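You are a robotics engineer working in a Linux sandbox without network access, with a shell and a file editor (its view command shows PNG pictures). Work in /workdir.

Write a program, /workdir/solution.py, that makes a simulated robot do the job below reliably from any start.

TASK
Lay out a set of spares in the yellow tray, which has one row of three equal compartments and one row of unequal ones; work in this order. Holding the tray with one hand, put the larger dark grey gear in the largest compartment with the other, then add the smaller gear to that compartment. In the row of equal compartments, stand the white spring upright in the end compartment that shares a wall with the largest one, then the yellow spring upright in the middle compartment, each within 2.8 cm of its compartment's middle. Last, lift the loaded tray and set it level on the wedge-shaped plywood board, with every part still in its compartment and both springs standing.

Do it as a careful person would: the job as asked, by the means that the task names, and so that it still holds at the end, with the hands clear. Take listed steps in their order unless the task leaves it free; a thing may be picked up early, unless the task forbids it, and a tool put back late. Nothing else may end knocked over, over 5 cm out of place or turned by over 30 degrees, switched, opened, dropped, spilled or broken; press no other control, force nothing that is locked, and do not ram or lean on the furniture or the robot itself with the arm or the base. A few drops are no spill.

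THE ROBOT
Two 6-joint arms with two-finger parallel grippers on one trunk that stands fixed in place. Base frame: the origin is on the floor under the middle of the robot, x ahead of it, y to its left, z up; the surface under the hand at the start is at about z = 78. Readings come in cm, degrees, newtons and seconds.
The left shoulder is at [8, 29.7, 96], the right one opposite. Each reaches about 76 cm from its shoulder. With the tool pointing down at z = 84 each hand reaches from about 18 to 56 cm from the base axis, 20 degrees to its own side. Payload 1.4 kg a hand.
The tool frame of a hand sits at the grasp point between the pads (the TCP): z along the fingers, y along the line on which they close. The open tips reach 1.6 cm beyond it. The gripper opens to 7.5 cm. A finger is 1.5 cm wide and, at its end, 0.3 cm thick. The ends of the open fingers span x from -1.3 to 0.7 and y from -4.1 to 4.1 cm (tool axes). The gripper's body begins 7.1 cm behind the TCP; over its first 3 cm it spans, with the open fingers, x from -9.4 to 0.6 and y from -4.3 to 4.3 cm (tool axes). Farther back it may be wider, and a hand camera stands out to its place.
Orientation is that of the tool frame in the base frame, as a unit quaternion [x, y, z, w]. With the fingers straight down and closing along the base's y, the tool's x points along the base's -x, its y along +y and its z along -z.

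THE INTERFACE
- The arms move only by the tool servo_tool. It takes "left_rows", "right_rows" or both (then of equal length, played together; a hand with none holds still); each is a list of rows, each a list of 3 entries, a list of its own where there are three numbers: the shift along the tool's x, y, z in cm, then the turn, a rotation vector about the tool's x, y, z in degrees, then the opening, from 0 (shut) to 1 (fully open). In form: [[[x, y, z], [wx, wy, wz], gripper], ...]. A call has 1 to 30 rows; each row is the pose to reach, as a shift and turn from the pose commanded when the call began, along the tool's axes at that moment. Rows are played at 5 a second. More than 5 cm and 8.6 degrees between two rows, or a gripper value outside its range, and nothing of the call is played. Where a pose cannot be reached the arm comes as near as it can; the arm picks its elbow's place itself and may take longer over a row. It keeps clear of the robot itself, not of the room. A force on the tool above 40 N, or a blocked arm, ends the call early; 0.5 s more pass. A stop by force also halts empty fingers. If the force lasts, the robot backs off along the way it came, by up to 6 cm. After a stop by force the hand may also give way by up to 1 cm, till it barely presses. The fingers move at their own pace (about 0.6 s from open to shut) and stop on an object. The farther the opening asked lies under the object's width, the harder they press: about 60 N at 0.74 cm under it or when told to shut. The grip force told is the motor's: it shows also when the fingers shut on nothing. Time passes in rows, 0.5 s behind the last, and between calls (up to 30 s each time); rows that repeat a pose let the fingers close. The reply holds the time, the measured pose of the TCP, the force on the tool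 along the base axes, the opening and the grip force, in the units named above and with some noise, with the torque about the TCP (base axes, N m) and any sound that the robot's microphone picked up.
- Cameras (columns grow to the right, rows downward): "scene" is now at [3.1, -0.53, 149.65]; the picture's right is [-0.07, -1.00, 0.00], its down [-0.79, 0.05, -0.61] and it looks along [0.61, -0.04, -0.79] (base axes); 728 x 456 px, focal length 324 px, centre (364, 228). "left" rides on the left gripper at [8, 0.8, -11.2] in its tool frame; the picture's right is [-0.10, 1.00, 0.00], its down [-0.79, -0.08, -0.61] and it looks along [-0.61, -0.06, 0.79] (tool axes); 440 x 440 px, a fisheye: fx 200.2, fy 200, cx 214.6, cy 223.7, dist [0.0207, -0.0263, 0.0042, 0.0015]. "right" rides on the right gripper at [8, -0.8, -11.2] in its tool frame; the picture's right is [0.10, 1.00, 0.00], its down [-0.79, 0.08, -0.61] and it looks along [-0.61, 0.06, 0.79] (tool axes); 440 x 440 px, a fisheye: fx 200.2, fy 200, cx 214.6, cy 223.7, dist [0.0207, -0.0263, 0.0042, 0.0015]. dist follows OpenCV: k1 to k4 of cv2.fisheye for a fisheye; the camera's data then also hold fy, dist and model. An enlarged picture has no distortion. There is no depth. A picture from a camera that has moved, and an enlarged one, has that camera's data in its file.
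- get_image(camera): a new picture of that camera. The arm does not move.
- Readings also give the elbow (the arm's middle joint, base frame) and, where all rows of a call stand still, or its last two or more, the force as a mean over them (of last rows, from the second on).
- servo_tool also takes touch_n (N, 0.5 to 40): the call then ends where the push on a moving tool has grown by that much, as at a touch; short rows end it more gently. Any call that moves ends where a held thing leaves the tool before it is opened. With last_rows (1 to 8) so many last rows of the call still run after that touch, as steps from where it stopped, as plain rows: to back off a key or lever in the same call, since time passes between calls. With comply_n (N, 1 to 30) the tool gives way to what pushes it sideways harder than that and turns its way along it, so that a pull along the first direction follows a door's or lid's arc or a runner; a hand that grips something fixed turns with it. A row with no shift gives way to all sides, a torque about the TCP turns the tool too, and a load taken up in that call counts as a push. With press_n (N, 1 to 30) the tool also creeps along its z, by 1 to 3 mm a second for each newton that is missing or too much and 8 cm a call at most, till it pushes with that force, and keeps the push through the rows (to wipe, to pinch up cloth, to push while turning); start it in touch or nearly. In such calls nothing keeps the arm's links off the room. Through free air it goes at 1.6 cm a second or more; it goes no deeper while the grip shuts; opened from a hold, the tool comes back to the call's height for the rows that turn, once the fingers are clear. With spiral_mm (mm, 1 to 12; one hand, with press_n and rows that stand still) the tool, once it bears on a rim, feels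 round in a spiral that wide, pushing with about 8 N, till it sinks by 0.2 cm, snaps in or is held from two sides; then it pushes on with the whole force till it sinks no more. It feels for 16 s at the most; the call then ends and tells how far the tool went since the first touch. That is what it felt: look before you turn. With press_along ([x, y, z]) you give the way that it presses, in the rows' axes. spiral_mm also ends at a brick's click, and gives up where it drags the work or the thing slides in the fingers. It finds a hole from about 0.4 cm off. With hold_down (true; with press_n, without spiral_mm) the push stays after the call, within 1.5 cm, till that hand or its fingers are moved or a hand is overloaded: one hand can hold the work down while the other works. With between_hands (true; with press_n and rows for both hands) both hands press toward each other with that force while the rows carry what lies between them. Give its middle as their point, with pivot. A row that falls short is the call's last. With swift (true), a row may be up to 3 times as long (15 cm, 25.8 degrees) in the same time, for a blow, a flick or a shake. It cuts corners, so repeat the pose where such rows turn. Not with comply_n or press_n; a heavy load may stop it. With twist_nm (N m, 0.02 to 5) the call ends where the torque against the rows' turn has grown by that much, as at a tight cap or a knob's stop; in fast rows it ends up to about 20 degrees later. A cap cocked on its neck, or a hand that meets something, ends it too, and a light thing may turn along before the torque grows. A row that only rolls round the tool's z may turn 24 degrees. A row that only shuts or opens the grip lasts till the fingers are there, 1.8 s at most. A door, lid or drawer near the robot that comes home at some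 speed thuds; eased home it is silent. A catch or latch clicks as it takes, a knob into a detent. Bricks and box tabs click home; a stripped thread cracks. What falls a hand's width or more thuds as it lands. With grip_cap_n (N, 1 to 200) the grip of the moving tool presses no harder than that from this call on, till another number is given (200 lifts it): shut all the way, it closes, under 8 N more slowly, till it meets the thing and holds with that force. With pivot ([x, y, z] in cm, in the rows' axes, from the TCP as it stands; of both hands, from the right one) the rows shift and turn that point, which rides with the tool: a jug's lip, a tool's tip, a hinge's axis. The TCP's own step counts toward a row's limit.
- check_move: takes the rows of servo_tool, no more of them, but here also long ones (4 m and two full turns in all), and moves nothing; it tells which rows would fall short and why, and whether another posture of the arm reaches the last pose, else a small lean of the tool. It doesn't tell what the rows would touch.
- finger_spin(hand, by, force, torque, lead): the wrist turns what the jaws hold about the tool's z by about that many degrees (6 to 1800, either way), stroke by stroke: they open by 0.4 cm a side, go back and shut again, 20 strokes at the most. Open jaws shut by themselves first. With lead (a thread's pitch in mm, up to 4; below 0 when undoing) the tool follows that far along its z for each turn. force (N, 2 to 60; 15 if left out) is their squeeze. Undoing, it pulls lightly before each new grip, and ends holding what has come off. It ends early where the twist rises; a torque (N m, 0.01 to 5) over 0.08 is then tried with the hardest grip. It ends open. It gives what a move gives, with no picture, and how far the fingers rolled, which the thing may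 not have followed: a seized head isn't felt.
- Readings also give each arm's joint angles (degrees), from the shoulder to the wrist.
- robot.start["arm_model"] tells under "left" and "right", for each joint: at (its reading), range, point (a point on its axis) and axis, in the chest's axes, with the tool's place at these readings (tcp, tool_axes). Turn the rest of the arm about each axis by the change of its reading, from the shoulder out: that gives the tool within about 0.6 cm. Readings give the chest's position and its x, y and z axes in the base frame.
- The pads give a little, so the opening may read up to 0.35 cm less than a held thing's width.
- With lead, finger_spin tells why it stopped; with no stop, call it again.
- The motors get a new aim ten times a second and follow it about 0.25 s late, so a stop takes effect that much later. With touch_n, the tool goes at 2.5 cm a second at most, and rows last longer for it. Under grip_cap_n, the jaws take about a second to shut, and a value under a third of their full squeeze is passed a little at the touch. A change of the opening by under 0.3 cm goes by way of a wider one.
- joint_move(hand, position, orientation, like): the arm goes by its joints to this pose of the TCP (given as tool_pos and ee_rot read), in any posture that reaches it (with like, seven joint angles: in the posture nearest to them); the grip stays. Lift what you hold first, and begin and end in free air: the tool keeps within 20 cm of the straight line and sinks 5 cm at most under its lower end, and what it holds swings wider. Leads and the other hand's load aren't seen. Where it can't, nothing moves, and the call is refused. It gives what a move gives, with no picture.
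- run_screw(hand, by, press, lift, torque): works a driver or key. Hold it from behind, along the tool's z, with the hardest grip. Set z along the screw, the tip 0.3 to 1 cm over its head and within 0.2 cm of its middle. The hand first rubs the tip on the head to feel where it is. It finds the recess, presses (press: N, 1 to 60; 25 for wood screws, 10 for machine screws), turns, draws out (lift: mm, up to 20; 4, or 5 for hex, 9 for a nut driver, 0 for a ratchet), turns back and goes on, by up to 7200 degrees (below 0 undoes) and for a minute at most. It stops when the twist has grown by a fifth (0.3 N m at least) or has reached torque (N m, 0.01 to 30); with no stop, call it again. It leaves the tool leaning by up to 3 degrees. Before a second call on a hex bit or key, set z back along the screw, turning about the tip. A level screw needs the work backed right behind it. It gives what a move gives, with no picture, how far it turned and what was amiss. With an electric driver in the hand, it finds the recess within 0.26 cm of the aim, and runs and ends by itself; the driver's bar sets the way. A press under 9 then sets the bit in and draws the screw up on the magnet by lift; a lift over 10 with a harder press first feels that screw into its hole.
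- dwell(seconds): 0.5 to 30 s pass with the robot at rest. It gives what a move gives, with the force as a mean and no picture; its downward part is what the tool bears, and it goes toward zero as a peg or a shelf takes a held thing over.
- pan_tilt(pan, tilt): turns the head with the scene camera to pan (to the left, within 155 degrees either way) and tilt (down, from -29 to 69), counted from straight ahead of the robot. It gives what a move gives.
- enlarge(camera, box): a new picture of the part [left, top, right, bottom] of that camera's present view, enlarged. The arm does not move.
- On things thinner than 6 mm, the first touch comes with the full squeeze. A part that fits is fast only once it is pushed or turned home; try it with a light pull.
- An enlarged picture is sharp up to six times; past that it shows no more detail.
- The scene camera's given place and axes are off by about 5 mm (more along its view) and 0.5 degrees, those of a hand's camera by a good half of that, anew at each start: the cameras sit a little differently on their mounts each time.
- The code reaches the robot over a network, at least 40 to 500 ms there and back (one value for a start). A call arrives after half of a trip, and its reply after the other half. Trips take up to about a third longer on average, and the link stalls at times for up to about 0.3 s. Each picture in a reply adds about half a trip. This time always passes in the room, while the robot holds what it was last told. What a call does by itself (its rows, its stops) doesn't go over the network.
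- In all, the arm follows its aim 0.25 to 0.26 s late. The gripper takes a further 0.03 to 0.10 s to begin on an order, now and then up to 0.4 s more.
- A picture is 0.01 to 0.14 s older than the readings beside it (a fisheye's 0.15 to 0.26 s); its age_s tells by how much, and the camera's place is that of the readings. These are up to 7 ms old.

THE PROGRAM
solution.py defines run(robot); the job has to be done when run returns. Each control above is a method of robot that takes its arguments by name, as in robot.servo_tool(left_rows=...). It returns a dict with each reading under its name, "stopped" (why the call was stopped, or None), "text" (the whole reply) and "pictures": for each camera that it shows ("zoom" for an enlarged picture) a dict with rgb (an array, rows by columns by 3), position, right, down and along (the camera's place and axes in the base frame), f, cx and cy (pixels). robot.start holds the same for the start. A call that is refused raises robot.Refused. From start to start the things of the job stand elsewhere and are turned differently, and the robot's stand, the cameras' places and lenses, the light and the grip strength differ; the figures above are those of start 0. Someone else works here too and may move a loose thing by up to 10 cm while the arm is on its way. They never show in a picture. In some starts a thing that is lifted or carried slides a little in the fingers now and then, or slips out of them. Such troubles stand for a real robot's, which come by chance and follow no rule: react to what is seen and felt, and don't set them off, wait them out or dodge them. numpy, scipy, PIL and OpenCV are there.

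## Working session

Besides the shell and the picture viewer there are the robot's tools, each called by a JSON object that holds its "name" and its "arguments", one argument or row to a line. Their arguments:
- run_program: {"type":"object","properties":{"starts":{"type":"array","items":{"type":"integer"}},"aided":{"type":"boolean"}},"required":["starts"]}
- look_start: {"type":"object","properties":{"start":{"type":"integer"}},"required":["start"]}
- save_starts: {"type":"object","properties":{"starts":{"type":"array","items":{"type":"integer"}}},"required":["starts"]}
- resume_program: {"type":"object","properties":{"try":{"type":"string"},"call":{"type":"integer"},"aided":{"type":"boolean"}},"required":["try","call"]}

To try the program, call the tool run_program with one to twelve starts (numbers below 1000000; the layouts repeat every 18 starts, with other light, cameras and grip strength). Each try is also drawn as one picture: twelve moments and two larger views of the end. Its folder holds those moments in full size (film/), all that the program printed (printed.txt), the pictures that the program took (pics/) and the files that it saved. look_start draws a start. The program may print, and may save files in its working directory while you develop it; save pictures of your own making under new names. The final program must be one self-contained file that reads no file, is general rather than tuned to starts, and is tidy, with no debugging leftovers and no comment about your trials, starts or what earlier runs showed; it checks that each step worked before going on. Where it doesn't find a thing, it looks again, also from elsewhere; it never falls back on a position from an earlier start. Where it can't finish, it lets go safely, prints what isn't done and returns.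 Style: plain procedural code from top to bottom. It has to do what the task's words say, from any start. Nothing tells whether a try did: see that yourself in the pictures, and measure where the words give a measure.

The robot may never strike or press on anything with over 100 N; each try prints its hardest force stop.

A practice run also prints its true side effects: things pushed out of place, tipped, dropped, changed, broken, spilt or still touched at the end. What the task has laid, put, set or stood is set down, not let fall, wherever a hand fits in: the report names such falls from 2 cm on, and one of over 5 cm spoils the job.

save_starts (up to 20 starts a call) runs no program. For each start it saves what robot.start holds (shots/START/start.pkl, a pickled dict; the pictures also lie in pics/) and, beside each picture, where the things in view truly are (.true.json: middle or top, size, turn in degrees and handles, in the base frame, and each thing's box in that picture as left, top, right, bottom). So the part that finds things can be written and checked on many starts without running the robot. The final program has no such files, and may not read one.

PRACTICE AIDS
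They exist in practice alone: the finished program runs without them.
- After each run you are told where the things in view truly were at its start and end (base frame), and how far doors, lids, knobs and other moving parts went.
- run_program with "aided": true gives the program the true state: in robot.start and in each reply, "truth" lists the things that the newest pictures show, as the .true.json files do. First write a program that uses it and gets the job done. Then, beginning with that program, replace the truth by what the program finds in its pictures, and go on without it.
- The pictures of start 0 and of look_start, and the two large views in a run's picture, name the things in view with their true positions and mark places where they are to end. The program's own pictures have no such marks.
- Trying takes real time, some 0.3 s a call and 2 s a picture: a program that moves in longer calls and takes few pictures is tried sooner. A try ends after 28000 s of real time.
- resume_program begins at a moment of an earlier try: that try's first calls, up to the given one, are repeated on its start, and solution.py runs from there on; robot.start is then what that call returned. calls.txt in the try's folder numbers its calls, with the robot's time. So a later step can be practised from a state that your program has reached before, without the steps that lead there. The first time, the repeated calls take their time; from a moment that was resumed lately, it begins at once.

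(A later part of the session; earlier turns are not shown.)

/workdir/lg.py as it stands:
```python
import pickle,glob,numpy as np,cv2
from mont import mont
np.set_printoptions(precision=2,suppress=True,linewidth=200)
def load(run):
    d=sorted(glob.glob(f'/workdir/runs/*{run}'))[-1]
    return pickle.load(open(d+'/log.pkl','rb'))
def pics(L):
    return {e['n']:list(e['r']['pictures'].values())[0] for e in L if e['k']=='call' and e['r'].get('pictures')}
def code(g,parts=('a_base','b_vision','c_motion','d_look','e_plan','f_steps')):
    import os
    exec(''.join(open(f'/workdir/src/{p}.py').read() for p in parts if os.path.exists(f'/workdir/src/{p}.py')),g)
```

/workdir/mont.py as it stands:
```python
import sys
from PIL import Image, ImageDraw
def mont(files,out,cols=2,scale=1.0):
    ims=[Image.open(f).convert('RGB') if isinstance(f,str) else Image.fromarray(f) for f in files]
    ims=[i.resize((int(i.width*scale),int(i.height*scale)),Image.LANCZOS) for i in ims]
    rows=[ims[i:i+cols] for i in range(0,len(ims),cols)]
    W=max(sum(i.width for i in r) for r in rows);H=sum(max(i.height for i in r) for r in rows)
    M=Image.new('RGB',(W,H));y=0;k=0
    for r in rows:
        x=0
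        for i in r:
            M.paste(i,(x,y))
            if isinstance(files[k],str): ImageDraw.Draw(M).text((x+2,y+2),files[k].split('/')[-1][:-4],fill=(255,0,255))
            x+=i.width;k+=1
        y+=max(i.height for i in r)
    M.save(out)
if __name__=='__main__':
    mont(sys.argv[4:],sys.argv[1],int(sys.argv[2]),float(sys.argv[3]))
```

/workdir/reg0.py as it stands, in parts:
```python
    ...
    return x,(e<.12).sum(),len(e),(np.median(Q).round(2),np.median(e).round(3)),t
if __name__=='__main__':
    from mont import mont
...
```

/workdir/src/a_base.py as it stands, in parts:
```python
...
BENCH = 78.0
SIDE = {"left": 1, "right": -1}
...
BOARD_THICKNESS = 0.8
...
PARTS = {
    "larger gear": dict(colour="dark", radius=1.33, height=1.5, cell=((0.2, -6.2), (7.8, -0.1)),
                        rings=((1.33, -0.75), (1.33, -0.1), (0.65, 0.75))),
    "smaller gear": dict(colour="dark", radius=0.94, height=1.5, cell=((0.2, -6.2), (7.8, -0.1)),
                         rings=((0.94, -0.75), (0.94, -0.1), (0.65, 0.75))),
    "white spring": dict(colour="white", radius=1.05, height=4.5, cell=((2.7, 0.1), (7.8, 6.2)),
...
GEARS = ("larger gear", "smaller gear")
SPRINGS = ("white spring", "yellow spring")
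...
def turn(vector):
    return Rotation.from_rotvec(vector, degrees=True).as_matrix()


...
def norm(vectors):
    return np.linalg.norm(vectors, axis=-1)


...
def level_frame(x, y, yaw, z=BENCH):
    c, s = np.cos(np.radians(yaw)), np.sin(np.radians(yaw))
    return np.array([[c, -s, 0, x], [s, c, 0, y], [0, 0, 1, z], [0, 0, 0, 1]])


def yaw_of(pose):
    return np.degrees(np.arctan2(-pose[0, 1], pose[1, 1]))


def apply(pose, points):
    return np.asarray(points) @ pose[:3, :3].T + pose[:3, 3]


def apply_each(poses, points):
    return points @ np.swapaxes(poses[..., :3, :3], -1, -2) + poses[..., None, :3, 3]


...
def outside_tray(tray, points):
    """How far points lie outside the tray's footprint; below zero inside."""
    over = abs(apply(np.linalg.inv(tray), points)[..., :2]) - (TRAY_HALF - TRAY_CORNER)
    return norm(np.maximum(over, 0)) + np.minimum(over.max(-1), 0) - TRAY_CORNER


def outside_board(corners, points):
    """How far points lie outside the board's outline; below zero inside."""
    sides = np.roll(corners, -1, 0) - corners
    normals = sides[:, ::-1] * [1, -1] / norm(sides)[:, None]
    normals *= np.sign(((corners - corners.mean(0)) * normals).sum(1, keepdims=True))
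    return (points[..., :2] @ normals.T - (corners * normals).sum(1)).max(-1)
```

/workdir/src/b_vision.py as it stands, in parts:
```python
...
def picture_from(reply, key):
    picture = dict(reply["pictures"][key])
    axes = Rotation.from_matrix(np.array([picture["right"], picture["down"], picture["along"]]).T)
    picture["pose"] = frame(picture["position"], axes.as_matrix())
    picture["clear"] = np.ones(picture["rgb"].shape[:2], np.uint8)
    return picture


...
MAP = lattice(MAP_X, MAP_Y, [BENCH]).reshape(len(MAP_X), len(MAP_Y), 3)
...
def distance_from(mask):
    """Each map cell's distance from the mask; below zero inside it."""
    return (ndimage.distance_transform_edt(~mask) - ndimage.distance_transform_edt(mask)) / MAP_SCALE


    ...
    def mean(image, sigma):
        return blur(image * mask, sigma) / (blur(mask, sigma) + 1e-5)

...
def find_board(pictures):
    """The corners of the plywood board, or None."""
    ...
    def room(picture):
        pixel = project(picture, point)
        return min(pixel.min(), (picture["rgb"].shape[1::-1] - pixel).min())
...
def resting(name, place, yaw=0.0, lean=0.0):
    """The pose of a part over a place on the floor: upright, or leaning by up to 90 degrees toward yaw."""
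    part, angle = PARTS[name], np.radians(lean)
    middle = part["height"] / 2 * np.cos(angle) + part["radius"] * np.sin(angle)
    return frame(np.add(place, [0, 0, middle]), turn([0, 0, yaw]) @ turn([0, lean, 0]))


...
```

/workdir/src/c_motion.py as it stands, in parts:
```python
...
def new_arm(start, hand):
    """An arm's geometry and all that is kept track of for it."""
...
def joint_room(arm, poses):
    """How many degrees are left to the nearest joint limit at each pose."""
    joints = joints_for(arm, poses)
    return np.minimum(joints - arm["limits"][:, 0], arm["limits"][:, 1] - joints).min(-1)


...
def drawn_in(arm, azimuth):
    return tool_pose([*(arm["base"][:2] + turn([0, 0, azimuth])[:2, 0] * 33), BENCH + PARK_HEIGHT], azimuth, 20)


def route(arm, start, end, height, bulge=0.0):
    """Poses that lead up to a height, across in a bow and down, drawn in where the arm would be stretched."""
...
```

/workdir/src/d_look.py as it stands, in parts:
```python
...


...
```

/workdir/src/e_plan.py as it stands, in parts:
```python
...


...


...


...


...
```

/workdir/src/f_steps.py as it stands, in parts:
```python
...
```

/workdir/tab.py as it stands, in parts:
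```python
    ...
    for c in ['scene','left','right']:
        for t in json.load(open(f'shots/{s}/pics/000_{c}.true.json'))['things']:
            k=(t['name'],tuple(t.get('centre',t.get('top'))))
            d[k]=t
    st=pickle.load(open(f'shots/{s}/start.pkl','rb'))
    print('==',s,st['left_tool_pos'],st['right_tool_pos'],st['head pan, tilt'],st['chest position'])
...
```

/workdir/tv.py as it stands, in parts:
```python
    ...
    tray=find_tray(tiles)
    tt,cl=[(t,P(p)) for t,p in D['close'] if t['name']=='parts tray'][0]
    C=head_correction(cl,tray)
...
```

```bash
        tray = close_up["pose"] @ fix @ np.linalg.inv(close_up["pose"]) @ tray
        for picture in tiles + [close_up]:
            picture["pose"] = picture["pose"] @ fix
    rgb, covered = mosaic(tiles)
    world["edge"], odd = bench_layout(rgb, covered)
    top = covered & (MAP[..., 0] > world["edge"] + 0.5)
    world["mottle"] = mottle(rgb, top)
    tray = fit_tray(close_up, level_frame(*tray[:2, 3], yaw_of(tray)))[0]
    board = find_board(tiles)
    if board is None and "board" in world and board_agrees(best_picture(tiles, np.r_[world["board"].mean(0), BENCH]), world["board"]):
        board = world["board"]
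    if board is None:
        raise Mishap("the board is not in sight")
    if outside_board(board, tray[:3, 3]) < 0:
        tray = fit_tray(close_up, raised(tray, BOARD_THICKNESS))[0]
    world["tray"], world["board"] = tray, board
    seen_tray = np.any([yellowness(rgb) > 0.3], 0) & (outside_tray(tray, MAP) < 4)
    odd &= (morph(seen_tray, cv2.MORPH_DILATE, 7) == 0) & (outside_tray(tray, MAP) > 1.5) & (outside_board(board, MAP) > 1.2)
    clutter = morph(odd, cv2.MORPH_OPEN, 4.2 * MAP_SCALE) > 0
    clutter |= odd & (MAP[..., 0] > world["edge"] + 31)
    world["clutter"] = distance_from(clutter | (MAP[..., 0] > MAP_X[-2]))
    world["parts"] = find_parts(world, tiles, close_up, top & (world["clutter"] > 0.3) & (MAP[..., 0] < world["edge"] + 31))


def board_agrees(picture, corners):
    """Whether the wood that shows in the picture lies where these corners put the board."""
    grid = MAP[::2, ::2] + [0, 0, BOARD_THICKNESS]
    rgb, shown = from_above(picture, grid)
    outside = outside_board(corners, grid)
    near = shown & (outside < 6) & (rgb.mean(-1) > 60)
    wood, bare = wood_and_bench(rgb, near)
    right = (wood & (outside < 0)).sum()
    wrong = (wood & (outside > 0.8)).sum() + (bare & (outside < -0.8)).sum()
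    return right > 40 and wrong < 0.3 * right


def see_tray(world, picture):
    """Correct the standing tray's pose from a picture."""
    tray, share = fit_tray(picture, world["tray"])
    if share < 0.2:
        raise Mishap("the tray is no longer where it was")
    change = tray @ np.linalg.inv(world["tray"])
    put_tray(world, tray)
    return change


def load_of(world):
    return [name for name, pose in world["parts"].items() if outside_tray(world["tray"], pose[:3, 3]) < 0]


def put_tray(world, tray):
    """Note a new pose of the tray, and of what lies in it."""
    for name in load_of(world):
        world["parts"][name] = tray @ np.linalg.inv(world["tray"]) @ world["parts"][name]
    world["tray"] = tray


def in_place(world, name):
    if name not in world["parts"]:
        return False
    pose, (low, high) = np.linalg.inv(world["tray"]) @ world["parts"][name], np.array(PARTS[name]["cell"])
    inside = all(low < pose[:2, 3]) and all(pose[:2, 3] < high)
    return inside and (name in GEARS or upright(pose) and norm(pose[:2, 3] - (low + high) / 2) < 2.4)


def on_board(world):
    return "board" in world and outside_board(world["board"], world["tray"][:3, 3]) < -2.5
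E
cat > src/e_plan.py <<'E'


# ---------------------------------------------------------------- planning

def strain(margin, ample):
    """A cost that is nil with an ample margin, 1 with none, and endless below that."""
    return np.where(margin < 0, np.inf, (1 - np.clip(margin / ample, 0, 1)) ** 2)


def hand_points(width):
    """Points on the fingers, and round the gripper's body and camera."""
    points = [lattice(np.linspace(-10, 1, 6), span(4.8, 2.4), (-5.6, -9)), lattice((7, 10.2), (-1.6, 1.6), (-10.4, -13.6))]
    for z in (1.6, 1.1, 0.6, 0.1, -0.4, -0.9, -1.5, -2.1, -2.8, -3.5, -4.4):
        back, front, thick = (np.interp(-z, -FINGER[:, 0], FINGER[:, k]) for k in (1, 2, 3))
        faces = np.outer((-1, 1), (width / 2, width / 2 + thick)).ravel()
        points.append(lattice(np.linspace(back, front, int(front - back) // 2 + 2), faces, [z]))
    return np.vstack(points)


def tray_points():
    return np.vstack([tray_rim(1.5)[0], lattice(span(6, 2), span(4, 2), [0])])


def arm_balls(arm, poses):
    """The middles of the balls that enclose a hand, its wrist and the end of the forearm."""
    joints = joints_for(arm, poses)
    angles = np.stack([arm["sense"] * joints[:, 0], (joints[:, 1:4] + arm["zero"]).sum(1)], 1)
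    wrists = poses @ frame(arm["wrist"])
    wrists[:, :3, :3] = Rotation.from_euler("ZY", angles, degrees=True).as_matrix()
    return np.concatenate([apply_each(poses, HAND_BALLS[:, :3]), apply_each(wrists, WRIST_BALLS[:, :3])], 1)


def arm_gaps(arm, poses, other, other_poses):
    """The gap between the arms, for each pose of the one and each pose of the other."""
    first, second = arm_balls(arm, poses), arm_balls(other, other_poses)
    radii = np.r_[HAND_BALLS[:, 3], WRIST_BALLS[:, 3]]
    distances = cdist(first.reshape(-1, 3), second.reshape(-1, 3)).reshape(*first.shape[:2], *second.shape[:2])
    return (distances - radii - radii[:, None, None]).min((1, 3))


def other_arm(world, arm):
    return world["left" if arm["hand"] == "right" else "right"]


def room(world, points, ignore=()):
    """How far each point is from the nearest thing on the bench."""
    gap = np.maximum(on_map(world["clutter"], points), points[..., 2] - BENCH - CLUTTER_HEIGHT)
    gap = np.minimum(gap, world["edge"] + FREE_DEPTH - points[..., 0])
    if "tray" not in ignore:
        x, y, z = np.moveaxis(apply(np.linalg.inv(world["tray"]), points), -1, 0)
        for (x0, y0), (x1, y1) in WALLS:
            beside = np.maximum(np.maximum(x0 - x, x - x1), np.maximum(y0 - y, y - y1)) - 0.1
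            gap = np.minimum(gap, np.maximum(beside, z - TRAY_HEIGHT))
    for name, pose in world["parts"].items():
        if name not in ignore:
            x, y, z = np.moveaxis(apply(np.linalg.inv(pose), points), -1, 0)
            gap = np.minimum(gap, np.maximum(np.hypot(x, y) - PARTS[name]["radius"], abs(z) - PARTS[name]["height"] / 2))
    return gap


def reach_costs(arm, poses):
    """How awkward it is for an arm to come down to each of these poses."""
    joints = joints_for(arm, poses)
    askew = ((joints[..., 4] - 90) / 70) ** 2 + (joints[..., 5] / 200) ** 2
    return strain(np.minimum(joint_room(arm, poses), joint_room(arm, raised(poses, HOVER))), 15) + askew


def pose_costs(world, arm, poses, width, ignore, least, ample):
    """The same, with the nearness of things and of the other hand. Things must be at least so far away."""
    costs, other = reach_costs(arm, poses), other_arm(world, arm)
    good = np.isfinite(costs)
    if good.any():
        points = apply_each(poses[good], hand_points(width))
        costs[good] += 2 * strain(room(world, points, ignore).min(1) - least, ample - least)
        costs[good] += strain((points[..., 2] - floor_under(world, points)).min(1) + 0.1, 0.1)
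        if other["claim"] is not None:
            gaps = [arm_gaps(arm, raised(poses[good], by), other, other["claim"][None])[:, 0] for by in (0, HOVER)]
            costs[good] += 2 * strain(np.min(gaps, 0) - ARM_GAP, 2.5)
    return costs


def plan_route(world, arm, start, end, load=None, ignore=()):
    """The cost of the best way for a hand from start to end, with the points of its load, and that way."""
    points, other = hand_points(max(arm["opening"], arm["width"])), other_arm(world, arm)
    if load is None:
        lowest = TRAVEL_HEIGHT
    else:
        lowest, points = max(start[2, 3], end[2, 3]) - BENCH, np.vstack([points, load])
    best = np.inf, None
    for lift, bulge in lattice((0, 1.2, 2.4, 4), (0, -3, 3, -6, 6, -10, 10, -15, 15)):
        cost = lift / 2 + abs(bulge) / 30
        if cost < best[0]:
            path = route(arm, start, end, lowest + lift, bulge)
            gaps = room(world, apply_each(path[1:], points), ignore).min(1)
            cost += 3 * strain(gaps, 0.9).max() + strain(gaps, 2.5).mean() + strain(joint_room(arm, path[2:]).min() + 3, 3)
            if other["holds"]:
                cost += 2 * strain(arm_gaps(arm, path[2:], other, hand_pose(other)[None]).min(), 3)
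            best = min(best, (cost, path), key=lambda option: option[0])
    return best


def ways_to_hold(name, fallen):
    """Poses of a part in the tool's axes, each with a cost, for the tilts of the tool when the part stands."""
    for tilt in range(-40 if fallen else 0, 56 if fallen else 46, 5):
        if name in GEARS:
            tips = 0.1 + 0.6 * np.sin(np.radians(tilt)) - PARTS[name]["height"] / 2
            grips = [tool_pose([0.1, 0, tips], 0, tilt) @ frame([0, 0, -1.6])]
        else:
            grips = [tool_pose([0, 0, up], 0, tilt) @ frame([0, 0, -0.8]) for up in ((0.7, -0.3) if fallen else (0.7,))]
        for rank, grip in enumerate(grips):
            yield np.linalg.inv(grip), ((tilt - 15) / 50) ** 2 + 0.2 * rank


def jaw_width(world, name, point):
    """How wide the fingers open round a part: less where the tray's walls are near."""
    slack = 0.9 if outside_tray(world["tray"], point) > 2.5 else 0.35 if name in GEARS else 0.55
    return 2 * (PARTS[name]["radius"] + slack)


def plan_drop(world, arm, name, in_hand, spots, spot_costs):
    """The cost and the pose of the hand for the best way to stand a held part on one of the spots."""
    turns = np.array([level_frame(0, 0, yaw, 0) for yaw in range(0, 360, 15)]) @ np.linalg.inv(in_hand)
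    if not len(spots):
        return np.inf, None
    poses = np.concatenate([resting(name, spot) @ turns for spot in spots])
    least = -0.25 if name in GEARS else 0.0
    costs = pose_costs(world, arm, poses, jaw_width(world, name, spots[0]), [name], least, 0.6)
    costs += np.repeat(spot_costs, len(turns))
    return costs.min(), poses[costs.argmin()]


def plan_transfer(world, arm, name, spots, spot_costs):
    """The cost of taking a part to one of the spots, the hand's pose to grip it and its pose in the hand."""
    part = world["parts"][name]
    fallen = not upright(part)
    turns = lattice((0, 180), (0, 180)) if fallen else lattice(range(0, 360, 10), [0])
    alike = part @ np.array([frame([0, 0, 0], turn([0, 0, yaw]) @ turn([0, flip, 0])) for yaw, flip in turns])
    best = np.inf, None, None
    for in_hand, cost in sorted(ways_to_hold(name, fallen), key=lambda way: way[1]):
        grips = alike @ np.linalg.inv(in_hand)
        costs = cost + pose_costs(world, arm, grips, jaw_width(world, name, part[:3, 3]), [name], 0.0, 1.2)
        if costs.min() < best[0]:
            total = costs.min() + plan_drop(world, arm, name, in_hand, spots, spot_costs)[0]
            best = min(best, (total, grips[costs.argmin()], in_hand), key=lambda option: option[0])
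    return best


def cell_spots(world, name):
    """Where a part may stand in its compartment, with costs. The larger gear leaves room for the smaller."""
    low, high = np.array(PARTS[name]["cell"])
    slack = (high - low) / 2 - PARTS[name]["radius"] - 0.55 if name in GEARS else np.array([0.4, 0.8])
    offsets = lattice(span(1, 0.5 if name in GEARS else 1), span(1, 0.5 if name in GEARS else 1)) * slack
    spots = apply(world["tray"], np.c_[(low + high) / 2 + offsets, np.full(len(offsets), TRAY_FLOOR)])
    costs = strain(room(world, spots + [0, 0, 0.5], [name, "tray"]) - PARTS[name]["radius"], 0.7)
    if name in SPRINGS:
        costs += 0.3 * norm(offsets)
    elif name == GEARS[0]:
        costs += 2 * strain(norm(offsets), 2.0)
    return spots[np.isfinite(costs)], costs[np.isfinite(costs)]


def bench_spots(world, ignore=()):
    """Free spots on the bare bench, with costs."""
    spots = lattice(world["edge"] + np.arange(3.5, 24, 2.5), span(45, 3), [BENCH])
    gaps = np.min([room(world, spots + [0, 0, 0.5], ignore), outside_tray(world["tray"], spots) - 0.5,
                   outside_board(world["board"], spots) + 0.5, spots[:, 0] - world["edge"] + 0.5], 0)
    return spots[gaps > 3], strain(gaps[gaps > 3] - 3, 3)


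def pinches():
    """Poses of a hand that pinches one of the walls, in the tray's frame."""
    poses = []
    for x, y, along, draft in PINCH_PLACES:
        wall = frame([x, y, PINCH_HEIGHT], turn([0, 0, along]) @ turn([draft, 0, 0]))
        poses += [wall @ tool_pose([0, 0, 0], way, tilt) @ frame([0, 0, -1.6]) for way in (0, 180) for tilt in (8, 20, 31, 41)]
    return np.array(poses)


def work_costs(world, trays):
    """For each pose of the tray, how awkward it is for the left hand to fill it while the right one holds it.

    Also gives the right hand's pose for each.
    """
    left, right = world["left"], world["right"]

    def over_cell(name, height, tilts):
        middle = np.r_[np.mean(PARTS[name]["cell"], 0), height]
        return np.array([tool_pose(middle, *angles) for angles in lattice(range(0, 360, 30), tilts)])

    drops = over_cell(GEARS[0], 0.7, (10, 20, 30)) @ frame([0, 0, -1.6])
    gaps = room(world, apply_each(world["tray"] @ drops, hand_points(3.0)), PARTS).min(1)
    drops, holds = trays[:, None] @ drops, trays[:, None] @ pinches()
    drop_costs = reach_costs(left, drops) + 1.5 * strain(gaps + 0.2, 1.2) + 2 * norm(drops[..., :2, 2]) ** 2
    hold_costs = reach_costs(right, holds) + strain(norm(holds[..., :2, 3] - drops[:, :1, :2, 3]) - 8, 1)
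    rest = sum(reach_costs(left, trays[:, None] @ over_cell(name, 4, (20, 30))).min(1) / 2 for name in SPRINGS)
    costs, chosen = np.full(len(trays), np.inf), np.zeros(len(trays), int)
    for i in np.flatnonzero(drop_costs.min(1) + hold_costs.min(1) + rest < 5):
        a, b = np.flatnonzero(drop_costs[i] < drop_costs[i].min() + 1.2), np.flatnonzero(hold_costs[i] < 2)
        if len(b):
            gaps = np.min([arm_gaps(left, raised(drops[i, a], by), right, holds[i, b]) for by in (0, HOVER)], 0)
            pairs = drop_costs[i, a, None] + hold_costs[i, b] + 2 * strain(gaps - ARM_GAP - 0.5, 3.5)
            costs[i], chosen[i] = pairs.min() + rest[i], b[pairs.min(0).argmin()]
    return costs, holds[np.arange(len(trays)), chosen]


def stations(world):
    """Poses in which the tray can stand free on the bench between the arms, with costs."""
    grid = lattice(world["edge"] + np.arange(8, 24, 3), span(20, 4), range(0, 360, 20))
    trays = np.array([level_frame(*entry) for entry in grid])
    points = apply_each(trays, tray_points())
    costs = strain(room(world, points + [0, 0, 0.5], ["tray"] + load_of(world)).min(1) - 1.2, 2.5)
    costs += strain(outside_board(world["board"], points).min(1) - 0.8, 1) / 2
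    costs += strain(points[..., 0].min(1) - world["edge"] + 1, 2) / 2
    return trays[np.isfinite(costs)], costs[np.isfinite(costs)]


def board_stations(world):
    """Poses of the tray over the widest part of the board, costing more the more of it overhangs."""
    corners = world["board"]
    middle = MAP.reshape(-1, 3)[outside_board(corners, MAP).argmin(), :2]
    first, last = corners[list(np.unravel_index(cdist(corners, corners).argmax(), (len(corners),) * 2))]
    apex = corners[abs((corners - first) @ ((last - first)[::-1] * [1, -1])).argmax()]
    middle = middle + 0.15 * (apex - middle)
    trays = np.array([level_frame(*middle, yaw, BENCH + BOARD_THICKNESS) for yaw in range(0, 360, 10)])
    points = apply_each(trays, tray_points())
    costs = strain(room(world, points, ["tray"] + load_of(world)).min(1) - 0.3, 1.5)
    overhang = np.maximum(outside_board(corners, points), 0).mean(1)
    return trays, costs + overhang - overhang.min()


def plan_tray_move(world, trays, stop_costs, goal_costs, worth):
    """The next move of the tray toward the best of these poses, if all told it costs less than worth.

    The way may lead over other poses, where the tray is set down and gripped anew. Gives the arm, its pinch in the
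    tray's frame and the pose to go to, or None.
    """
    arms, grips, now = [world[hand] for hand in SIDE], pinches(), world["tray"]
    ignore = ["tray"] + load_of(world)
    levers = TRAY_MOVE_COST + (norm(grips[:, :2, 3]) / 12) ** 2 + norm(grips[:, :2, 2]) ** 4
    ends = np.array([reach_costs(arm, trays[:, None] @ grips) for arm in arms]) + stop_costs[:, None] / 2
    remaining = goal_costs
    for _ in range(2):
        onward = (ends + remaining[:, None]).min(1, keepdims=True) + levers
        remaining = np.minimum(goal_costs, (ends + onward).min((0, 2)) + 0.5)
    starts = np.array([pose_costs(world, arm, now @ grips, PINCH_OPENING, ["tray"], 0.25, 1.2) for arm in arms]) + levers
    effort = np.array([apart(now, tray) for tray in trays]) @ [0.01, 0.001]
    costs = starts[:, None] + ends + (remaining + effort + stop_costs / 2)[:, None]
    best = worth, None
    for a, t, g in zip(*np.unravel_index(np.argsort(costs, None)[:150], costs.shape)):
        if costs[a, t, g] + 0.3 >= best[0]:
            break
        end = trays[t] @ grips[g]
        cost = costs[a, t, g] + strain(room(world, apply(end, hand_points(PINCH_OPENING)), ignore).min() - 0.5, 1)
        if cost < best[0]:
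            lifted = [raised(tray, BENCH + TRAY_LIFT - tray[2, 3]) @ grips[g] for tray in (now, trays[t])]
            cost += plan_route(world, arms[a], *lifted, apply(np.linalg.inv(grips[g]), tray_points()), ignore)[0]
        best = min(best, (cost, (arms[a], grips[g], trays[t])), key=lambda option: option[0])
    return best[1]
E
cat > src/f_steps.py <<'E'


# ---------------------------------------------------------------- steps

def travel(world, arm, end, speed=14.0):
    """Take a hand and its load to a pose, round what is in the way. An idle other hand makes way first."""
    if not other_arm(world, arm)["holds"]:
        park(world, other_arm(world, arm))
    if arm["parked"]:
        swing(world, arm, np.clip(azimuth_of(arm, end[:3, 3]), -20, 20))
    load, ignore = None, []
    if arm["holds"] == "tray":
        load, ignore = apply(arm["in_hand"], tray_points()), ["tray"] + load_of(world)
    elif arm["holds"]:
        load = apply(arm["in_hand"], part_points(arm["holds"], 8))
    path = plan_route(world, arm, hand_pose(arm), end, load, ignore)[1]
    if path is None:
        raise Mishap(f"the {arm['hand']} hand has no free way")
    follow(world, arm, paced(path, speed))


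def sight_in(world, arm):
    """Over bare bench, measure where a hand's fingertips lie before its camera and where the hand is on the map."""
    spots, costs = bench_spots(world)
    poses = np.array([tool_pose(spot, azimuth_of(arm, spot), 10) @ frame([5.5, 0, -10.5]) for spot in spots])
    costs = costs + reach_costs(arm, poses) + abs(azimuth_of(arm, spots)) / 200
    for pose in poses[np.argsort(costs)[:3]]:
        arm["opening"] = FULL_OPEN
        travel(world, arm, pose)
        zoom = picture_from(world["robot"].enlarge(camera=arm["hand"], box=TIP_BOX), "zoom")
        offset, score = fingertip_offset(zoom, arm["read"], arm["width"])
        if score > 0.5:
            arm["tip_offset"] = offset + [0, 0, 0.11]
            hand_look(world, arm)
            return
    raise Mishap(f"the {arm['hand']} fingertips do not show")


def pick_up(world, arm, name, grip, in_hand):
    part = world["parts"][name]
    arm["opening"] = jaw_width(world, name, part[:3, 3])
    travel(world, arm, raised(grip, HOVER))
    for reach in (1.0, 0.6):
        seen, score = see_part(world, hand_look(world, arm), name, part[:3, 3], reach)
        if score < 0.45 or upright(seen) != upright(part):
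            raise Mishap(f"the {name} is no longer as it was")
        grip, part = shifted(grip, seen[:3, 3] - part[:3, 3]), seen
        move(world, arm, grip, 4, trims=1)
    set_fingers(world, arm, 0, PART_GRIP)
    if arm["width"] < 0.5:
        raise Mishap(f"the fingers missed the {name}")
    short = np.linalg.inv(hand_pose(arm))[:3, :3] @ (grip[:3, 3] - hand_pose(arm)[:3, 3])
    arm["holds"], arm["in_hand"] = name, shifted(in_hand, short * [1, 0, 1])
    del world["parts"][name]
    move(world, arm, raised(grip, HOVER + 0.4))


def let_go(world, arm, opening):
    """Open the fingers and take them straight up and away."""
    set_fingers(world, arm, opening)
    arm["holds"] = arm["claim"] = None
    move(world, arm, raised(hand_pose(arm), HOVER + 0.3), 4)


def set_down(world, arm, spots, spot_costs):
    """Stand the held part on the best of the spots, and see that it stands there."""
    name = arm["holds"]
    cost, drop = plan_drop(world, arm, name, arm["in_hand"], spots, spot_costs)
    if not np.isfinite(cost):
        raise Mishap(f"there is no room to set the {name} down")
    travel(world, arm, raised(drop, HOVER), 10)
    picture = hand_look(world, arm)
    if outside_tray(world["tray"], spots[0]) < 0:
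        drop = see_tray(world, picture) @ drop
    move(world, arm, raised(drop, HOVER - 0.4))
    move(world, arm, raised(drop, 0.7), 4)
    hand_look(world, arm)
    if arm["width"] < 0.5:
        raise Mishap(f"the {name} has slipped out")
    move(world, arm, raised(drop, -0.1), 2)
    part = world["parts"][name] = drop @ arm["in_hand"]
    let_go(world, arm, jaw_width(world, name, part[:3, 3]))
    world["parts"][name], score = see_part(world, hand_look(world, arm), name, part[:3, 3], 0.8)
    if score < 0.35 or not upright(world["parts"][name]):
        raise Mishap(f"the {name} does not show where it was set")


def transfer(world, arms, name, spots, spot_costs, worth=np.inf):
    """Take a part to one of the spots with the better of the arms, if that costs less than worth."""
    plans = [plan_transfer(world, arm, name, spots, spot_costs) for arm in arms]
    (cost, grip, in_hand), arm = min(zip(plans, arms), key=lambda option: option[0][0])
    if cost < worth:
        pick_up(world, arm, name, grip, in_hand)
        set_down(world, arm, spots, spot_costs)
    return cost < worth


def make_handy(world, name):
    """Stand a part on the bench where the left hand can take it well."""
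    left, right = world["left"], world["right"]
    spots, costs = bench_spots(world, [name])
    grips = np.array([tool_pose(spot + [0, 0, 2], azimuth_of(left, spot) + by, tilt)
                      for spot in spots for by in (-30, 0, 30) for tilt in (10, 20)])
    beside_right = pose_costs(world, left, grips, 4.5, [name], 0.5, 1.5)
    claim, right["claim"] = right["claim"], None
    alone = pose_costs(world, left, grips, 4.5, [name], 0.5, 1.5)
    costs = costs + 2 * np.minimum(beside_right, alone + 1.5).reshape(len(spots), -1).min(1)
    costs += norm(spots - world["parts"][name][:3, 3]) / 40
    if not transfer(world, [left, right], name, spots[np.isfinite(costs)], costs[np.isfinite(costs)]):
        raise Mishap(f"neither hand can take the {name}")
    right["claim"] = claim


def grip_tray(world, arm, pinch):
    arm["opening"] = PINCH_OPENING
    travel(world, arm, raised(world["tray"] @ pinch, HOVER))
    for _ in range(2):
        see_tray(world, hand_look(world, arm))
        move(world, arm, world["tray"] @ pinch, 4, trims=1)
    set_fingers(world, arm, 0)
    arm["holds"], arm["claim"] = "tray", hand_pose(arm)
    arm["in_hand"] = np.linalg.inv(hand_pose(arm)) @ world["tray"]
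    see_tray(world, hand_look(world, arm))
    arm["in_hand"] = np.linalg.inv(hand_pose(arm)) @ world["tray"]


def see_held_tray(world, arm):
    """Measure how the tray lies in the hand."""
    picture = hand_look(world, arm)
    tray, share = fit_tray(picture, hand_pose(arm) @ arm["in_hand"], (1.0, 0.5, 0.25), range(6), (0.5, 0.5, 0.5, 3, 3, 3))
    return picture


def move_tray(world, arm, pinch, goal):
    grip_tray(world, arm, pinch)
    to_hand = np.linalg.inv(arm["in_hand"])
    move(world, arm, raised(world["tray"], BENCH + TRAY_LIFT - world["tray"][2, 3]) @ to_hand, 3, trims=1)
    see_held_tray(world, arm)
    travel(world, arm, raised(goal, BENCH + TRAY_LIFT - goal[2, 3]) @ to_hand, 8)
    see_held_tray(world, arm)
    head_look(world, goal[:3, 3], 1000)
    move(world, arm, raised(goal, 0.6) @ to_hand, 3)
    move(world, arm, raised(goal, -0.15) @ to_hand, 1.5)
    put_tray(world, goal)
    let_go(world, arm, PINCH_OPENING)
    see_tray(world, hand_look(world, arm))


def bring_tray(world):
    """Stand the tray where both hands can work on it, unless it is well enough placed."""
    trays, stop_costs = stations(world)
    goal_costs = work_costs(world, trays)[0]
    for _ in range(4):
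        plan = plan_tray_move(world, trays, stop_costs, goal_costs, work_costs(world, world["tray"][None])[0][0])
        if plan is None:
            break
        move_tray(world, *plan)


def put_in_gears(world):
    """The right hand holds the tray while the left one puts the gears in."""
    left, right = world["left"], world["right"]
    names = [name for name in GEARS if not in_place(world, name)]
    if not names:
        return
    bring_tray(world)
    costs, holds = work_costs(world, world["tray"][None])
    if not np.isfinite(costs[0]):
        raise Mishap("the hands cannot both get at the tray")
    right["claim"] = holds[0]
    for name in names:
        for worth in (4.5, np.inf, np.inf):
            if plan_transfer(world, left, name, *cell_spots(world, name))[0] < worth:
                break
            make_handy(world, name)
    grip_tray(world, right, np.linalg.inv(world["tray"]) @ holds[0])
    for name in names:
        if not transfer(world, [left], name, *cell_spots(world, name)) or not in_place(world, name):
            raise Mishap(f"the {name} did not get into its compartment")
    park(world, left)
    let_go(world, right, PINCH_OPENING)


def stand_spring(world, name):
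    arms = [world["left"], world["right"]]
    if in_place(world, name):
        return
    if not transfer(world, arms, name, *cell_spots(world, name), 5):
        make_handy(world, name)
        if not transfer(world, arms, name, *cell_spots(world, name), 5):
            bring_tray(world)
            transfer(world, arms, name, *cell_spots(world, name))
    if not in_place(world, name):
        raise Mishap(f"the {name} did not get into its compartment")


def deliver_tray(world):
    """Lift the tray onto the board, turning it on the bench first if no one grip can do that."""
    for _ in range(3):
        if on_board(world):
            return
        (trays, stop_costs), (goals, goal_costs) = stations(world), board_stations(world)
        plan = plan_tray_move(world, np.concatenate([trays, goals]), np.r_[stop_costs, np.zeros(len(goals))],
                              np.r_[np.full(len(trays), np.inf), goal_costs], np.inf)
        if plan is None:
            raise Mishap("no hand can take the tray to the board")
        move_tray(world, *plan)


def clear_hands(world):
    """Set down what the hands hold, let go and take both arms out of the way."""
    for arm in sorted((world[hand] for hand in SIDE), key=lambda arm: arm["holds"] == "tray"):
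        if arm["holds"] in PARTS and arm["width"] > 0.5:
            spots, costs = bench_spots(world)
            set_down(world, arm, spots, costs + norm(spots - hand_pose(arm)[:3, 3]) / 20)
        elif arm["holds"] == "tray":
            tray = hand_pose(arm) @ arm["in_hand"]
            move(world, arm, raised(hand_pose(arm), min(BENCH - tray[2, 3], 0)), 2)
            let_go(world, arm, PINCH_OPENING)
        elif hand_pose(arm)[2, 3] < BENCH + 5:
            let_go(world, arm, max(arm["width"], 1.0))
        arm["holds"] = arm["claim"] = None
        park(world, arm)


def undone(world):
    missing = [f"the {name} is not in its place" for name in PARTS if not in_place(world, name)]
    return missing + ([] if on_board(world) else ["the tray is not on the board"])


def run(robot):
    world = dict(robot=robot, head_fix=np.eye(4), parts={}, **{hand: new_arm(robot.start, hand) for hand in SIDE})
    take_readings(world, robot.pan_tilt(pan=0, tilt=56))
    world["scene"] = picture_from(robot.get_image(camera="scene"), "scene")
    for _ in range(ROUNDS):
        try:
            clear_hands(world)
            survey(world)
            if not undone(world):
                print("Done: the loaded tray stands on the board.")
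                return
            for name in PARTS:
                if name not in world["parts"]:
                    raise Mishap(f"the {name} is not in sight")
            for hand in SIDE:
                if world[hand]["tip_offset"] is None:
                    sight_in(world, world[hand])
            put_in_gears(world)
            for name in SPRINGS:
                stand_spring(world, name)
            deliver_tray(world)
        except (Mishap, robot.Refused) as mishap:
            print(f"Looking again, as {mishap}.")
    clear_hands(world)
    print("Not done:", "; ".join(undone(world)))
E
python3 - <<'E'
s=open('/workdir/src/a_base.py').read()
s=s.replace("from scipy.spatial.transform","from scipy.spatial.distance import cdist\nfrom scipy.spatial.transform")
s=s.replace("BOARD_THICKNESS = 0.8\n","""# Where a wall can be pinched: x, y, the way it runs and how far it leans to the right of that way.
DRAFT = 4.5
PINCH_PLACES = ([(x, 6.15, 180, DRAFT) for x in (-5.1, 0, 5.1)] + [(x, -6.15, 0, DRAFT) for x in (-2.25, 2.6, 5.2)]
                + [(side * 7.75, y, side * 90, DRAFT) for side in (-1, 1) for y in (-3.1, 3.1)]
                + [(x, (y0 + y1) / 2, 90, 0) for (x, y0), (_, y1) in CROSS_WALLS] + [(5.1, 0, 0, 0)])
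PINCH_HEIGHT = 1.3
BOARD_THICKNESS = 0.8
CLUTTER_HEIGHT, FREE_DEPTH = 3.0, 41.0
ARM_GAP, TRAY_MOVE_COST, ROUNDS = 0.8, 0.4, 6
""")
s=s.replace('''

class Mishap''','''# Balls (x, y, z, radius) round a hand, in the tool's axes, and round the wrist, in those of the arm's last link.
HAND_BALLS = np.array([(-0.5, 0, -0.5, 2.2), (-2, 0, -4, 3), (-7, 3, -8, 2.7), (-7, -3, -8, 2.7), (-2.3, 2.3, -8, 2.7),
                       (-2.3, -2.3, -8, 2.7), (-4.4, 0, -12.5, 3.6), (8.6, 0, -12, 2), (3.5, 0, -12, 1.5)])
WRIST_BALLS = np.array([(0, 0, 0, 4.2), (-5.3, 0, 0, 4.2), (0, 0, -7.4, 5.8), (3.5, 0, -10, 4.6), (9, 0, -14, 4.2)])


class Mishap''')
open('/workdir/src/a_base.py','w').write(s)
s=open('/workdir/src/b_vision.py').read()
a=s.index('def find_board');b=s.index('    for blob in blobs(morph(wood')
s=s[:a]+'''def wood_and_bench(rgb, where):
    """Which of the cells show plywood, and which bare bench."""
    tint = rgb / (rgb.mean(-1, keepdims=True) + 8)
    grey = where & (yellowness(rgb) < 0.05)
    tint -= np.median(tint[grey], 0) if grey.any() else 0
    warm, red = tint[..., 0] - tint[..., 2], tint[..., 0] - tint[..., 1]
    wood = (warm > 0.25) & (red > 0.27 * warm) & (red < 0.72 * warm) & (yellowness(rgb) < 0.4)
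    return where & wood, where & (norm(tint) < 0.08)


def find_board(pictures):
    """The corners of the plywood board, or None."""
    wood, _ = wood_and_bench(*mosaic(pictures, BOARD_THICKNESS))
'''+s[b:]
s=s.replace("120 < area < 260","160 < area < 260")
open('/workdir/src/b_vision.py','w').write(s)
s=open('/workdir/src/z_debug.py').read()
s=s.replace("('take_readings', 'send', 'follow', 'room', 'hand_room', 'other_arm')","('take_readings', 'play', 'follow', 'room', 'other_arm', 'floor_under', 'load_of', 'pose_costs', 'plan_route', 'jaw_width', 'put_tray', 'on_board', 'in_place', 'cell_spots')")
open('/workdir/src/z_debug.py','w').write(s)
E
cat > build.sh <<'E'
#!/bin/sh
cd /workdir; cat src/a_base.py src/b_vision.py src/c_motion.py src/d_look.py src/e_plan.py src/f_steps.py > solution.py
[ "$1" = final ] || cat src/z_debug.py >> solution.py
python3 -c "import ast;ast.parse(open('solution.py').read())"
E
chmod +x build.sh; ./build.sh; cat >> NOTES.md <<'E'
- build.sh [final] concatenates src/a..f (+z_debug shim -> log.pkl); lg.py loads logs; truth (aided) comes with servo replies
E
```

```text
(no output)
```

```bash
cd /workdir && cat > off.py <<'E'
"""offline planning test with an ideal robot: python3 off.py seed layouts..."""
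import os;os.environ['OMP_NUM_THREADS']='1';os.environ['OPENBLAS_NUM_THREADS']='1'
from lg import *;import json,sys,time
code(globals())
EDGE={0:32,1:37,2:37,3:37,4:37,5:42,6:32,7:32,8:32}
def things(s):
    d={}
    for c in ['scene','left','right']:
        for t in json.load(open(f'shots/{s}/pics/000_{c}.true.json'))['things']:
            if 'centre' in t: d[t['name'],tuple(t['centre'])]=t
    return list(d.values())
BOARD=np.array([(6.8,-1.3,0),(-2.9,-12.1,0),(-6.8,5.2,0),(-3.2,12.1,0)])
def make(s,seed):
    st=pickle.load(open(f'shots/{s}/start.pkl','rb'));T=things(s);rng=np.random.default_rng(seed*100+s)
    w=dict(parts={},**{h:new_arm(st,h) for h in SIDE})
    wh=[t['centre'][0] for t in T if t['name'].endswith('left wheel')];wr=[t['centre'][0] for t in T if 'wrench' in t['name']]
    w['edge']=EDGE.get(s) or (wh[0]-45.2 if wh else wr[0]-39 if wr else 32)
    cl=MAP[...,0]>w['edge']+33;sp=list(rng.permutation(SPRINGS))
    for t in T:
        c=t['centre']
        if t['name']=='parts tray': w['tray']=level_frame(*c[:2],t['yaw'])
        if 'plywood' in t['name']: w['board']=apply(level_frame(*c[:2],t['yaw']),BOARD)[:,:2]
        if 'tape' in t['name']: cl|=norm(MAP[...,:2]-c[:2]-[.6,.6])<3.8
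        if 'gear' in t['name']: n=GEARS[t['size'][0]<2.3];w['parts'][n]=resting(n,[*c[:2],BENCH])
        if 'spring' in t['name']: n=str(sp.pop());w['parts'][n]=resting(n,[*c[:2],BENCH])
    w['clutter']=distance_from(cl);note=''
    if seed:
        n=list(PARTS)[rng.integers(4)]
        for _ in range(99):
            p=w['parts'][n][:3,3]+turn([0,0,rng.uniform(0,360)])[:,0]*rng.uniform(5,10);p[2]=BENCH
            if room(w,p+[0,0,.5],[n])>2.5 and outside_tray(w['tray'],p)>2.5 and outside_board(w['board'],p)>2 and p[0]>w['edge']+2: break
        fall=n in SPRINGS and seed%2==0
        w['parts'][n]=resting(n,p,rng.uniform(0,360),90*fall);note=f'{n}{p[:2].round()}'+'L'*fall
    for h in SIDE: w[h].update(read=drawn_in(w[h],75*SIDE[h]),width=7.5,parked=True)
    return w,note
OUT=[]
def follow(w,arm,poses):
    j=joint_room(arm,np.array(poses)).min()
    if j<-3: OUT.append(f'!joint{j:.0f}')
    o=other_arm(w,arm)
    g=arm_gaps(arm,np.array(poses),o,o['read'][None]).min()
    if g<.5: OUT.append(f'!gap{g:.1f}')
    arm.update(read=poses[-1],parked=False)
    if not arm['holds']: arm['width']=arm['opening']
def swing(w,arm,az): arm.update(read=drawn_in(arm,az),parked=False)
def set_fingers(w,arm,o,force=0): arm.update(opening=o,width=o or 2)
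def hand_look(w,arm): return None
def head_look(*a): return None
def see_held_tray(*a): return None
def see_held_part(*a): return None
def check_board(*a): return None
def watch_parts(*a): return None
def see_part(w,p,n,*a): return w['parts'][n],1
def see_tray(w,p): return np.eye(4)
tl=lambda p:np.degrees(np.arctan2(-p[2,0],-p[2,2]))
_mt=move_tray
def move_tray(w,arm,pinch,goal):
    OUT.append(f"T{arm['hand'][0]}({goal[0,3]:.0f},{goal[1,3]:.0f},{yaw_of(goal):.0f};{pinch[0,3]:.0f},{pinch[1,3]:.0f},t{tl(pinch):.0f})");_mt(w,arm,pinch,goal)
_lg=let_go
def let_go(w,arm,o):
    n=arm['holds']
    if n in PARTS:
        p=w['parts'][n][:3,3];r=room(w,apply(arm['read'],hand_points(o)),[n]).min();ot=other_arm(w,arm)
        OUT.append(f"{n[0].upper()}{arm['hand'][0]}[t{tl(arm['read']):.0f} "+(f"r{r:.1f}" if outside_tray(w['tray'],p)<0 else f"@{p[0]:.0f},{p[1]:.0f}")+(f" g{arm_gaps(arm,arm['read'][None],ot,ot['read'][None]).min():.0f}" if ot['holds'] else '')+"]")
    _lg(w,arm,o)
if __name__=='__main__':
  for s in map(int,sys.argv[2:]):
    w,note=make(s,int(sys.argv[1]));OUT.clear();t0=time.time()
    try:
        put_in_gears(w)
        for n in SPRINGS: stand_spring(w,n)
        deliver_tray(w)
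    except Mishap as e: OUT.append('FAIL '+str(e))
    print(s,note,' '.join(OUT),f'{time.time()-t0:.0f}s',flush=True)
E
python3 - <<'E'
from lg import *
code(globals())
for s in (0,3):
    D=pickle.load(open(f'runs/006_start{s}/log.pkl','rb'))
    b=find_board([picture_from({'pictures':{'a':p}},'a') for p in D['tiles']])
    t=[t for t in D['truth'] if 'plyw' in t['name']][0]
    print(apply(np.linalg.inv(level_frame(*t['centre'][:2],t['yaw'])),np.c_[b,0*b[:,0]])[:,:2].round(1).tolist())
E
(python3 off.py 0 0 1 2 3 4 5 6 7 8 > v/o1 2>&1 & python3 off.py 0 9 10 11 12 13 14 15 16 17 > v/o2 2>&1; wait); cat v/o1 v/o2
```

```text
[[-6.8, -12.5], [5.6, -6.4], [6.4, -5.6], [-0.1, 10.6], [-0.8, 11.4], [-5.5, 5.4], [-5.9, 4.3], [-7.2, -11.8]]
[[-6.7, -11.2], [-3.0, -9.6], [7.2, -4.3], [0.3, 12.9], [-0.2, 13.2], [-5.7, 6.4], [-6.6, -3.8], [-7.0, -10.9]]
0  Tl(52,20,120;5,-0,t8) Ll[t40 r0.4 g4] Sl[t15 r0.2 g5] Wl[t15 r0.6] Yl[t15 r0.6] Tr(43,-23,120;-8,4,t41) 2s
1  Tr(60,8,100;-8,4,t31) Lr[t25 @43,12] Ll[t35 r0.4 g4] Sl[t30 r-0.1 g5] Wl[t20 r0.6] Yl[t25 r0.6] Tr(53,-47,30;-8,4,t31) 2s
2  Tr(45,-8,100;5,0,t20) Lr[t30 @50,9] Ll[t15 r0.2 g3] Sl[t40 r0.4 g3] Wl[t15 r0.6] Yl[t25 r0.6] Tr(58,-44,100;-5,-2,t31) 2s
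3  Tr(48,-4,140;5,-0,t8) Lr[t25 @43,12] Ll[t15 r0.2 g3] Sl[t30 r0.5 g3] Wl[t15 r0.8] Yl[t25 r0.8] Tr(55,-45,80;-5,-2,t31) 2s
4  FAIL the left hand has no free way 1s
5  Tl(50,0,100;-3,4,t20) Lr[t35 @48,15] Ll[t15 r0.2 g3] Sl[t30 r0.2 g3] Wl[t15 r0.6] Yl[t15 r0.6] Tr(57,-33,80;-5,-3,t20) 2s
6  Tl(46,20,60;0,-3,t8) Ll[t20 @56,9] FAIL the left hand has no free way 2s
7  Tl(43,8,40;-3,-6,t20) Ll[t15 r0.2 g4] Sl[t15 r0.5 g4] !gap-4.5 Wl[t10 r0.5] Yl[t10 r0.6] Tr(41,-30,-30;-3,-6,t20) 9s
8  Tl(52,12,120;5,-0,t8) Ll[t45 r0.4 g3] Sl[t10 r0.5 g3] Wl[t15 r0.6] Yl[t15 r0.6] Tr(42,-20,100;-5,-2,t41) 2s
9  Tl(46,-4,120;6,-0,t20) Lr[t35 @53,9] Ll[t15 r0.2 g3] Sl[t30 r0.5 g3] Wl[t15 r0.7] Yl[t15 r0.7] Tr(56,-26,80;-5,-3,t20) 11s
10  Ll[t15 @38,18] Ll[t10 r0.6 g5] Sl[t30 r0.2 g5] Wl[t10 r0.5] Yl[t10 r0.5] Tr(50,-14,40;-6,6,t20) 3s
11  Tl(46,12,40;-3,-6,t20) FAIL the left hand has no free way 9s
12  FAIL the hands cannot both get at the tray 0s
13  Tl(46,0,120;6,-0,t31) Lr[t25 @38,12] Ll[t15 r0.2 g3] Sl[t30 r0.5 g3] Wl[t15 r0.7] Yl[t15 r0.7] Tr(56,-33,90;-5,-3,t20) 10s
14  Tl(43,4,40;-3,3,t8) Ll[t20 r0.4 g4] Sl[t10 r0.3 g3] Wl[t10 r0.5] Yl[t25 r0.7] Tr(44,-34,100;-5,-3,t8) 1s
15  Tr(46,0,140;6,-0,t20) Lr[t40 @56,9] Ll[t20 r0.2 g4] Sl[t30 r0.5 g3] Wl[t15 r0.8] Yl[t25 r0.8] Tr(57,-38,90;-5,-2,t31) 10s
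16  Lr[t25 @38,15] Ll[t15 r0.2 g3] Sl[t30 r0.5 g3] Wl[t15 r0.7] Yl[t15 r0.8] Tr(52,-33,110;-5,-3,t20) 3s
17  Tl(43,16,60;0,-3,t8) FAIL the left hand has no free way 1s
```

```bash
cd /workdir && sed -i 's/^BOARD=.*/BOARD=np.array([(-6.8,-11.8,0),(6.8,-5,0),(-.2,12.1,0),(-5.7,5.8,0)])/' off.py && python3 - <<'E'
s=open('src/e_plan.py').read()
a=s.index('    middle = MAP.reshape(-1, 3)[outside_board');b=s.index('def plan_tray_move')
s=s[:a]+'''    first, last = corners[list(np.unravel_index(cdist(corners, corners).argmax(), (len(corners),) * 2))]
    across = corners @ ((last - first)[::-1] * [1, -1])
    middle = (corners[across.argmin()] + corners[across.argmax()]) / 2
    trays = np.array([level_frame(*middle, yaw, BENCH + BOARD_THICKNESS) for yaw in range(0, 360, 10)])
    points = apply_each(trays, tray_points())
    costs = strain(room(world, points, ["tray"] + load_of(world)).min(1) - 0.3, 1.5)
    costs += 2 * strain(-outside_board(corners, apply_each(trays, LOADED_MIDDLE[None]))[:, 0] - 1.5, 2.5)
    overhang = np.maximum(outside_board(corners, points), 0).mean(1)
    return trays, costs + overhang - overhang.min()


'''+s[b:]
open('src/e_plan.py','w').write(s)
s=open('src/a_base.py').read()
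s=s.replace("PINCH_HEIGHT = 1.3\n","PINCH_HEIGHT = 1.3\nLOADED_MIDDLE = np.array([1.8, -1.0, 0.0])\n")
open('src/a_base.py','w').write(s)
E
cat > v/t.py <<'E'
import sys;sys.path.insert(0,'/workdir')
from off import *
import off
w,_=make(12,0);print(w['edge'],w['board'].round().tolist())
T,c=stations(w);g=work_costs(w,T)[0];print(len(T),np.isfinite(g).sum())
for i in np.argsort(g+c)[:5]:print(T[i][:2,3],round(yaw_of(T[i])),round(c[i],2),round(g[i],2))
w['parts']={};w['board']=w['board']+[0,-50];w['edge']=32;w['clutter'][:]=50
T,c=stations(w);g,H=work_costs(w,T)
Y=np.array([round(yaw_of(t)) for t in T])
for y in sorted(set(Y)):
    i=np.argmin(np.where(Y==y,g,99));p=np.linalg.inv(T[i])@H[i]
    if Y[i]==y:print(y,T[i][:2,3],round(g[i],2),p[:2,3].round(),round(tl(p)),(g[Y==y]<3.5).sum())
pr=off.plan_route
def spy(w,arm,a,b,load=None,ignore=()):
    r=pr(w,arm,a,b,load,ignore)
    if r[1] is None and 'tray' not in ignore:
        p=route(arm,a,b,9);o=other_arm(w,arm);print(a[:3,3],yaw_of(a).round(),b[:3,3],yaw_of(b).round(),load is None,o['read'][:3,3],arm_gaps(arm,p,o,o['read'][None])[:,0].round())
    return r
off.plan_route=spy
for s in (4,6,11,17):
    w,_=make(s,0)
    try: put_in_gears(w)
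    except Mishap: pass
E
python3 v/t.py
```

```text
32 [[53.0, -24.0], [39.0, -31.0], [47.0, -48.0], [52.0, -41.0]]
286 0
[40. -4.] 0 0.12 inf
[40. -4.] 80 0.29 inf
[40. -4.] 100 0.04 inf
[40. -4.] 180 0.12 inf
[40. -4.] -100 0.29 inf
-160 [43. -8.] 0.7 [-5.  6.] 8 34
-140 [43. -8.] 1.41 [-5.  6.] 8 32
-120 [43. -4.] 2.47 [0. 6.] 8 22
-100 [40. -8.] 2.44 [-5.  6.] 8 18
-80 [40. -4.] 2.79 [-8. -4.] 41 12
-60 [46.  8.] 1.37 [-8. -4.] 41 16
-40 [43.  4.] 1.2 [-8. -4.] 31 18
-20 [43. 12.] 0.92 [-8.  2.] 41 19
0 [40.  0.] 0.86 [-6.  6.] 41 29
20 [43.  4.] 0.31 [-6.  6.] 41 24
40 [43.  4.] 0.12 [-6.  6.] 41 32
60 [43.  8.] 0.07 [-6.  6.] 41 39
80 [40. 20.] 0.11 [-6.  6.] 41 53
100 [43. -4.] 0.16 [-8.  4.] 41 55
120 [52. 20.] 0.12 [-8.  4.] 41 42
140 [43. 20.] 0.18 [-8.  4.] 41 39
160 [43. 20.] 0.35 [-8.  4.] 41 35
180 [ 40. -12.] 0.77 [-5.  6.] 8 39
[37.01 18.72 98.  ] -20.0 [39.84 -0.13 83.5 ] -140.0 True [37.09 13.6  80.5 ] [ 1. -1. -1. -1. -2. -2. -3. -4. -5. -5. -3. -3. -2. -2. -1. -1. -0. -0.  0.  1.  1.  2.  2.]
[37.02 18.69 98.  ] -20.0 [47.83  2.94 83.48] 20.0 True [37.52 17.8  80.5 ] [-2. -3. -5. -4. -4. -5. -5. -3. -3. -3. -4. -4. -3. -2. -2. -1.  0.  2.  3.  4.  5.  5.  6.]
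[37.   18.73 98.  ] -20.0 [39.8  -4.08 83.4 ] 10.0 True [37.28 12.83 80.5 ] [ 1. -1. -2. -2. -2. -2. -3. -4. -5. -4. -3. -3. -3. -4. -4. -3. -1. -0.  1.  2.  3.  3.  4.]
[37.01 18.72 98.  ] -20.0 [55.26 -0.59 83.45] -80.0 True [34.52 13.8  80.5 ] [ 3.  1. -0.  0. -1. -1. -1. -1.  0.  1.  2.  2.  2.  3.  4.  5.  6.  6.  7.  8.  7.  6.  6.]
```

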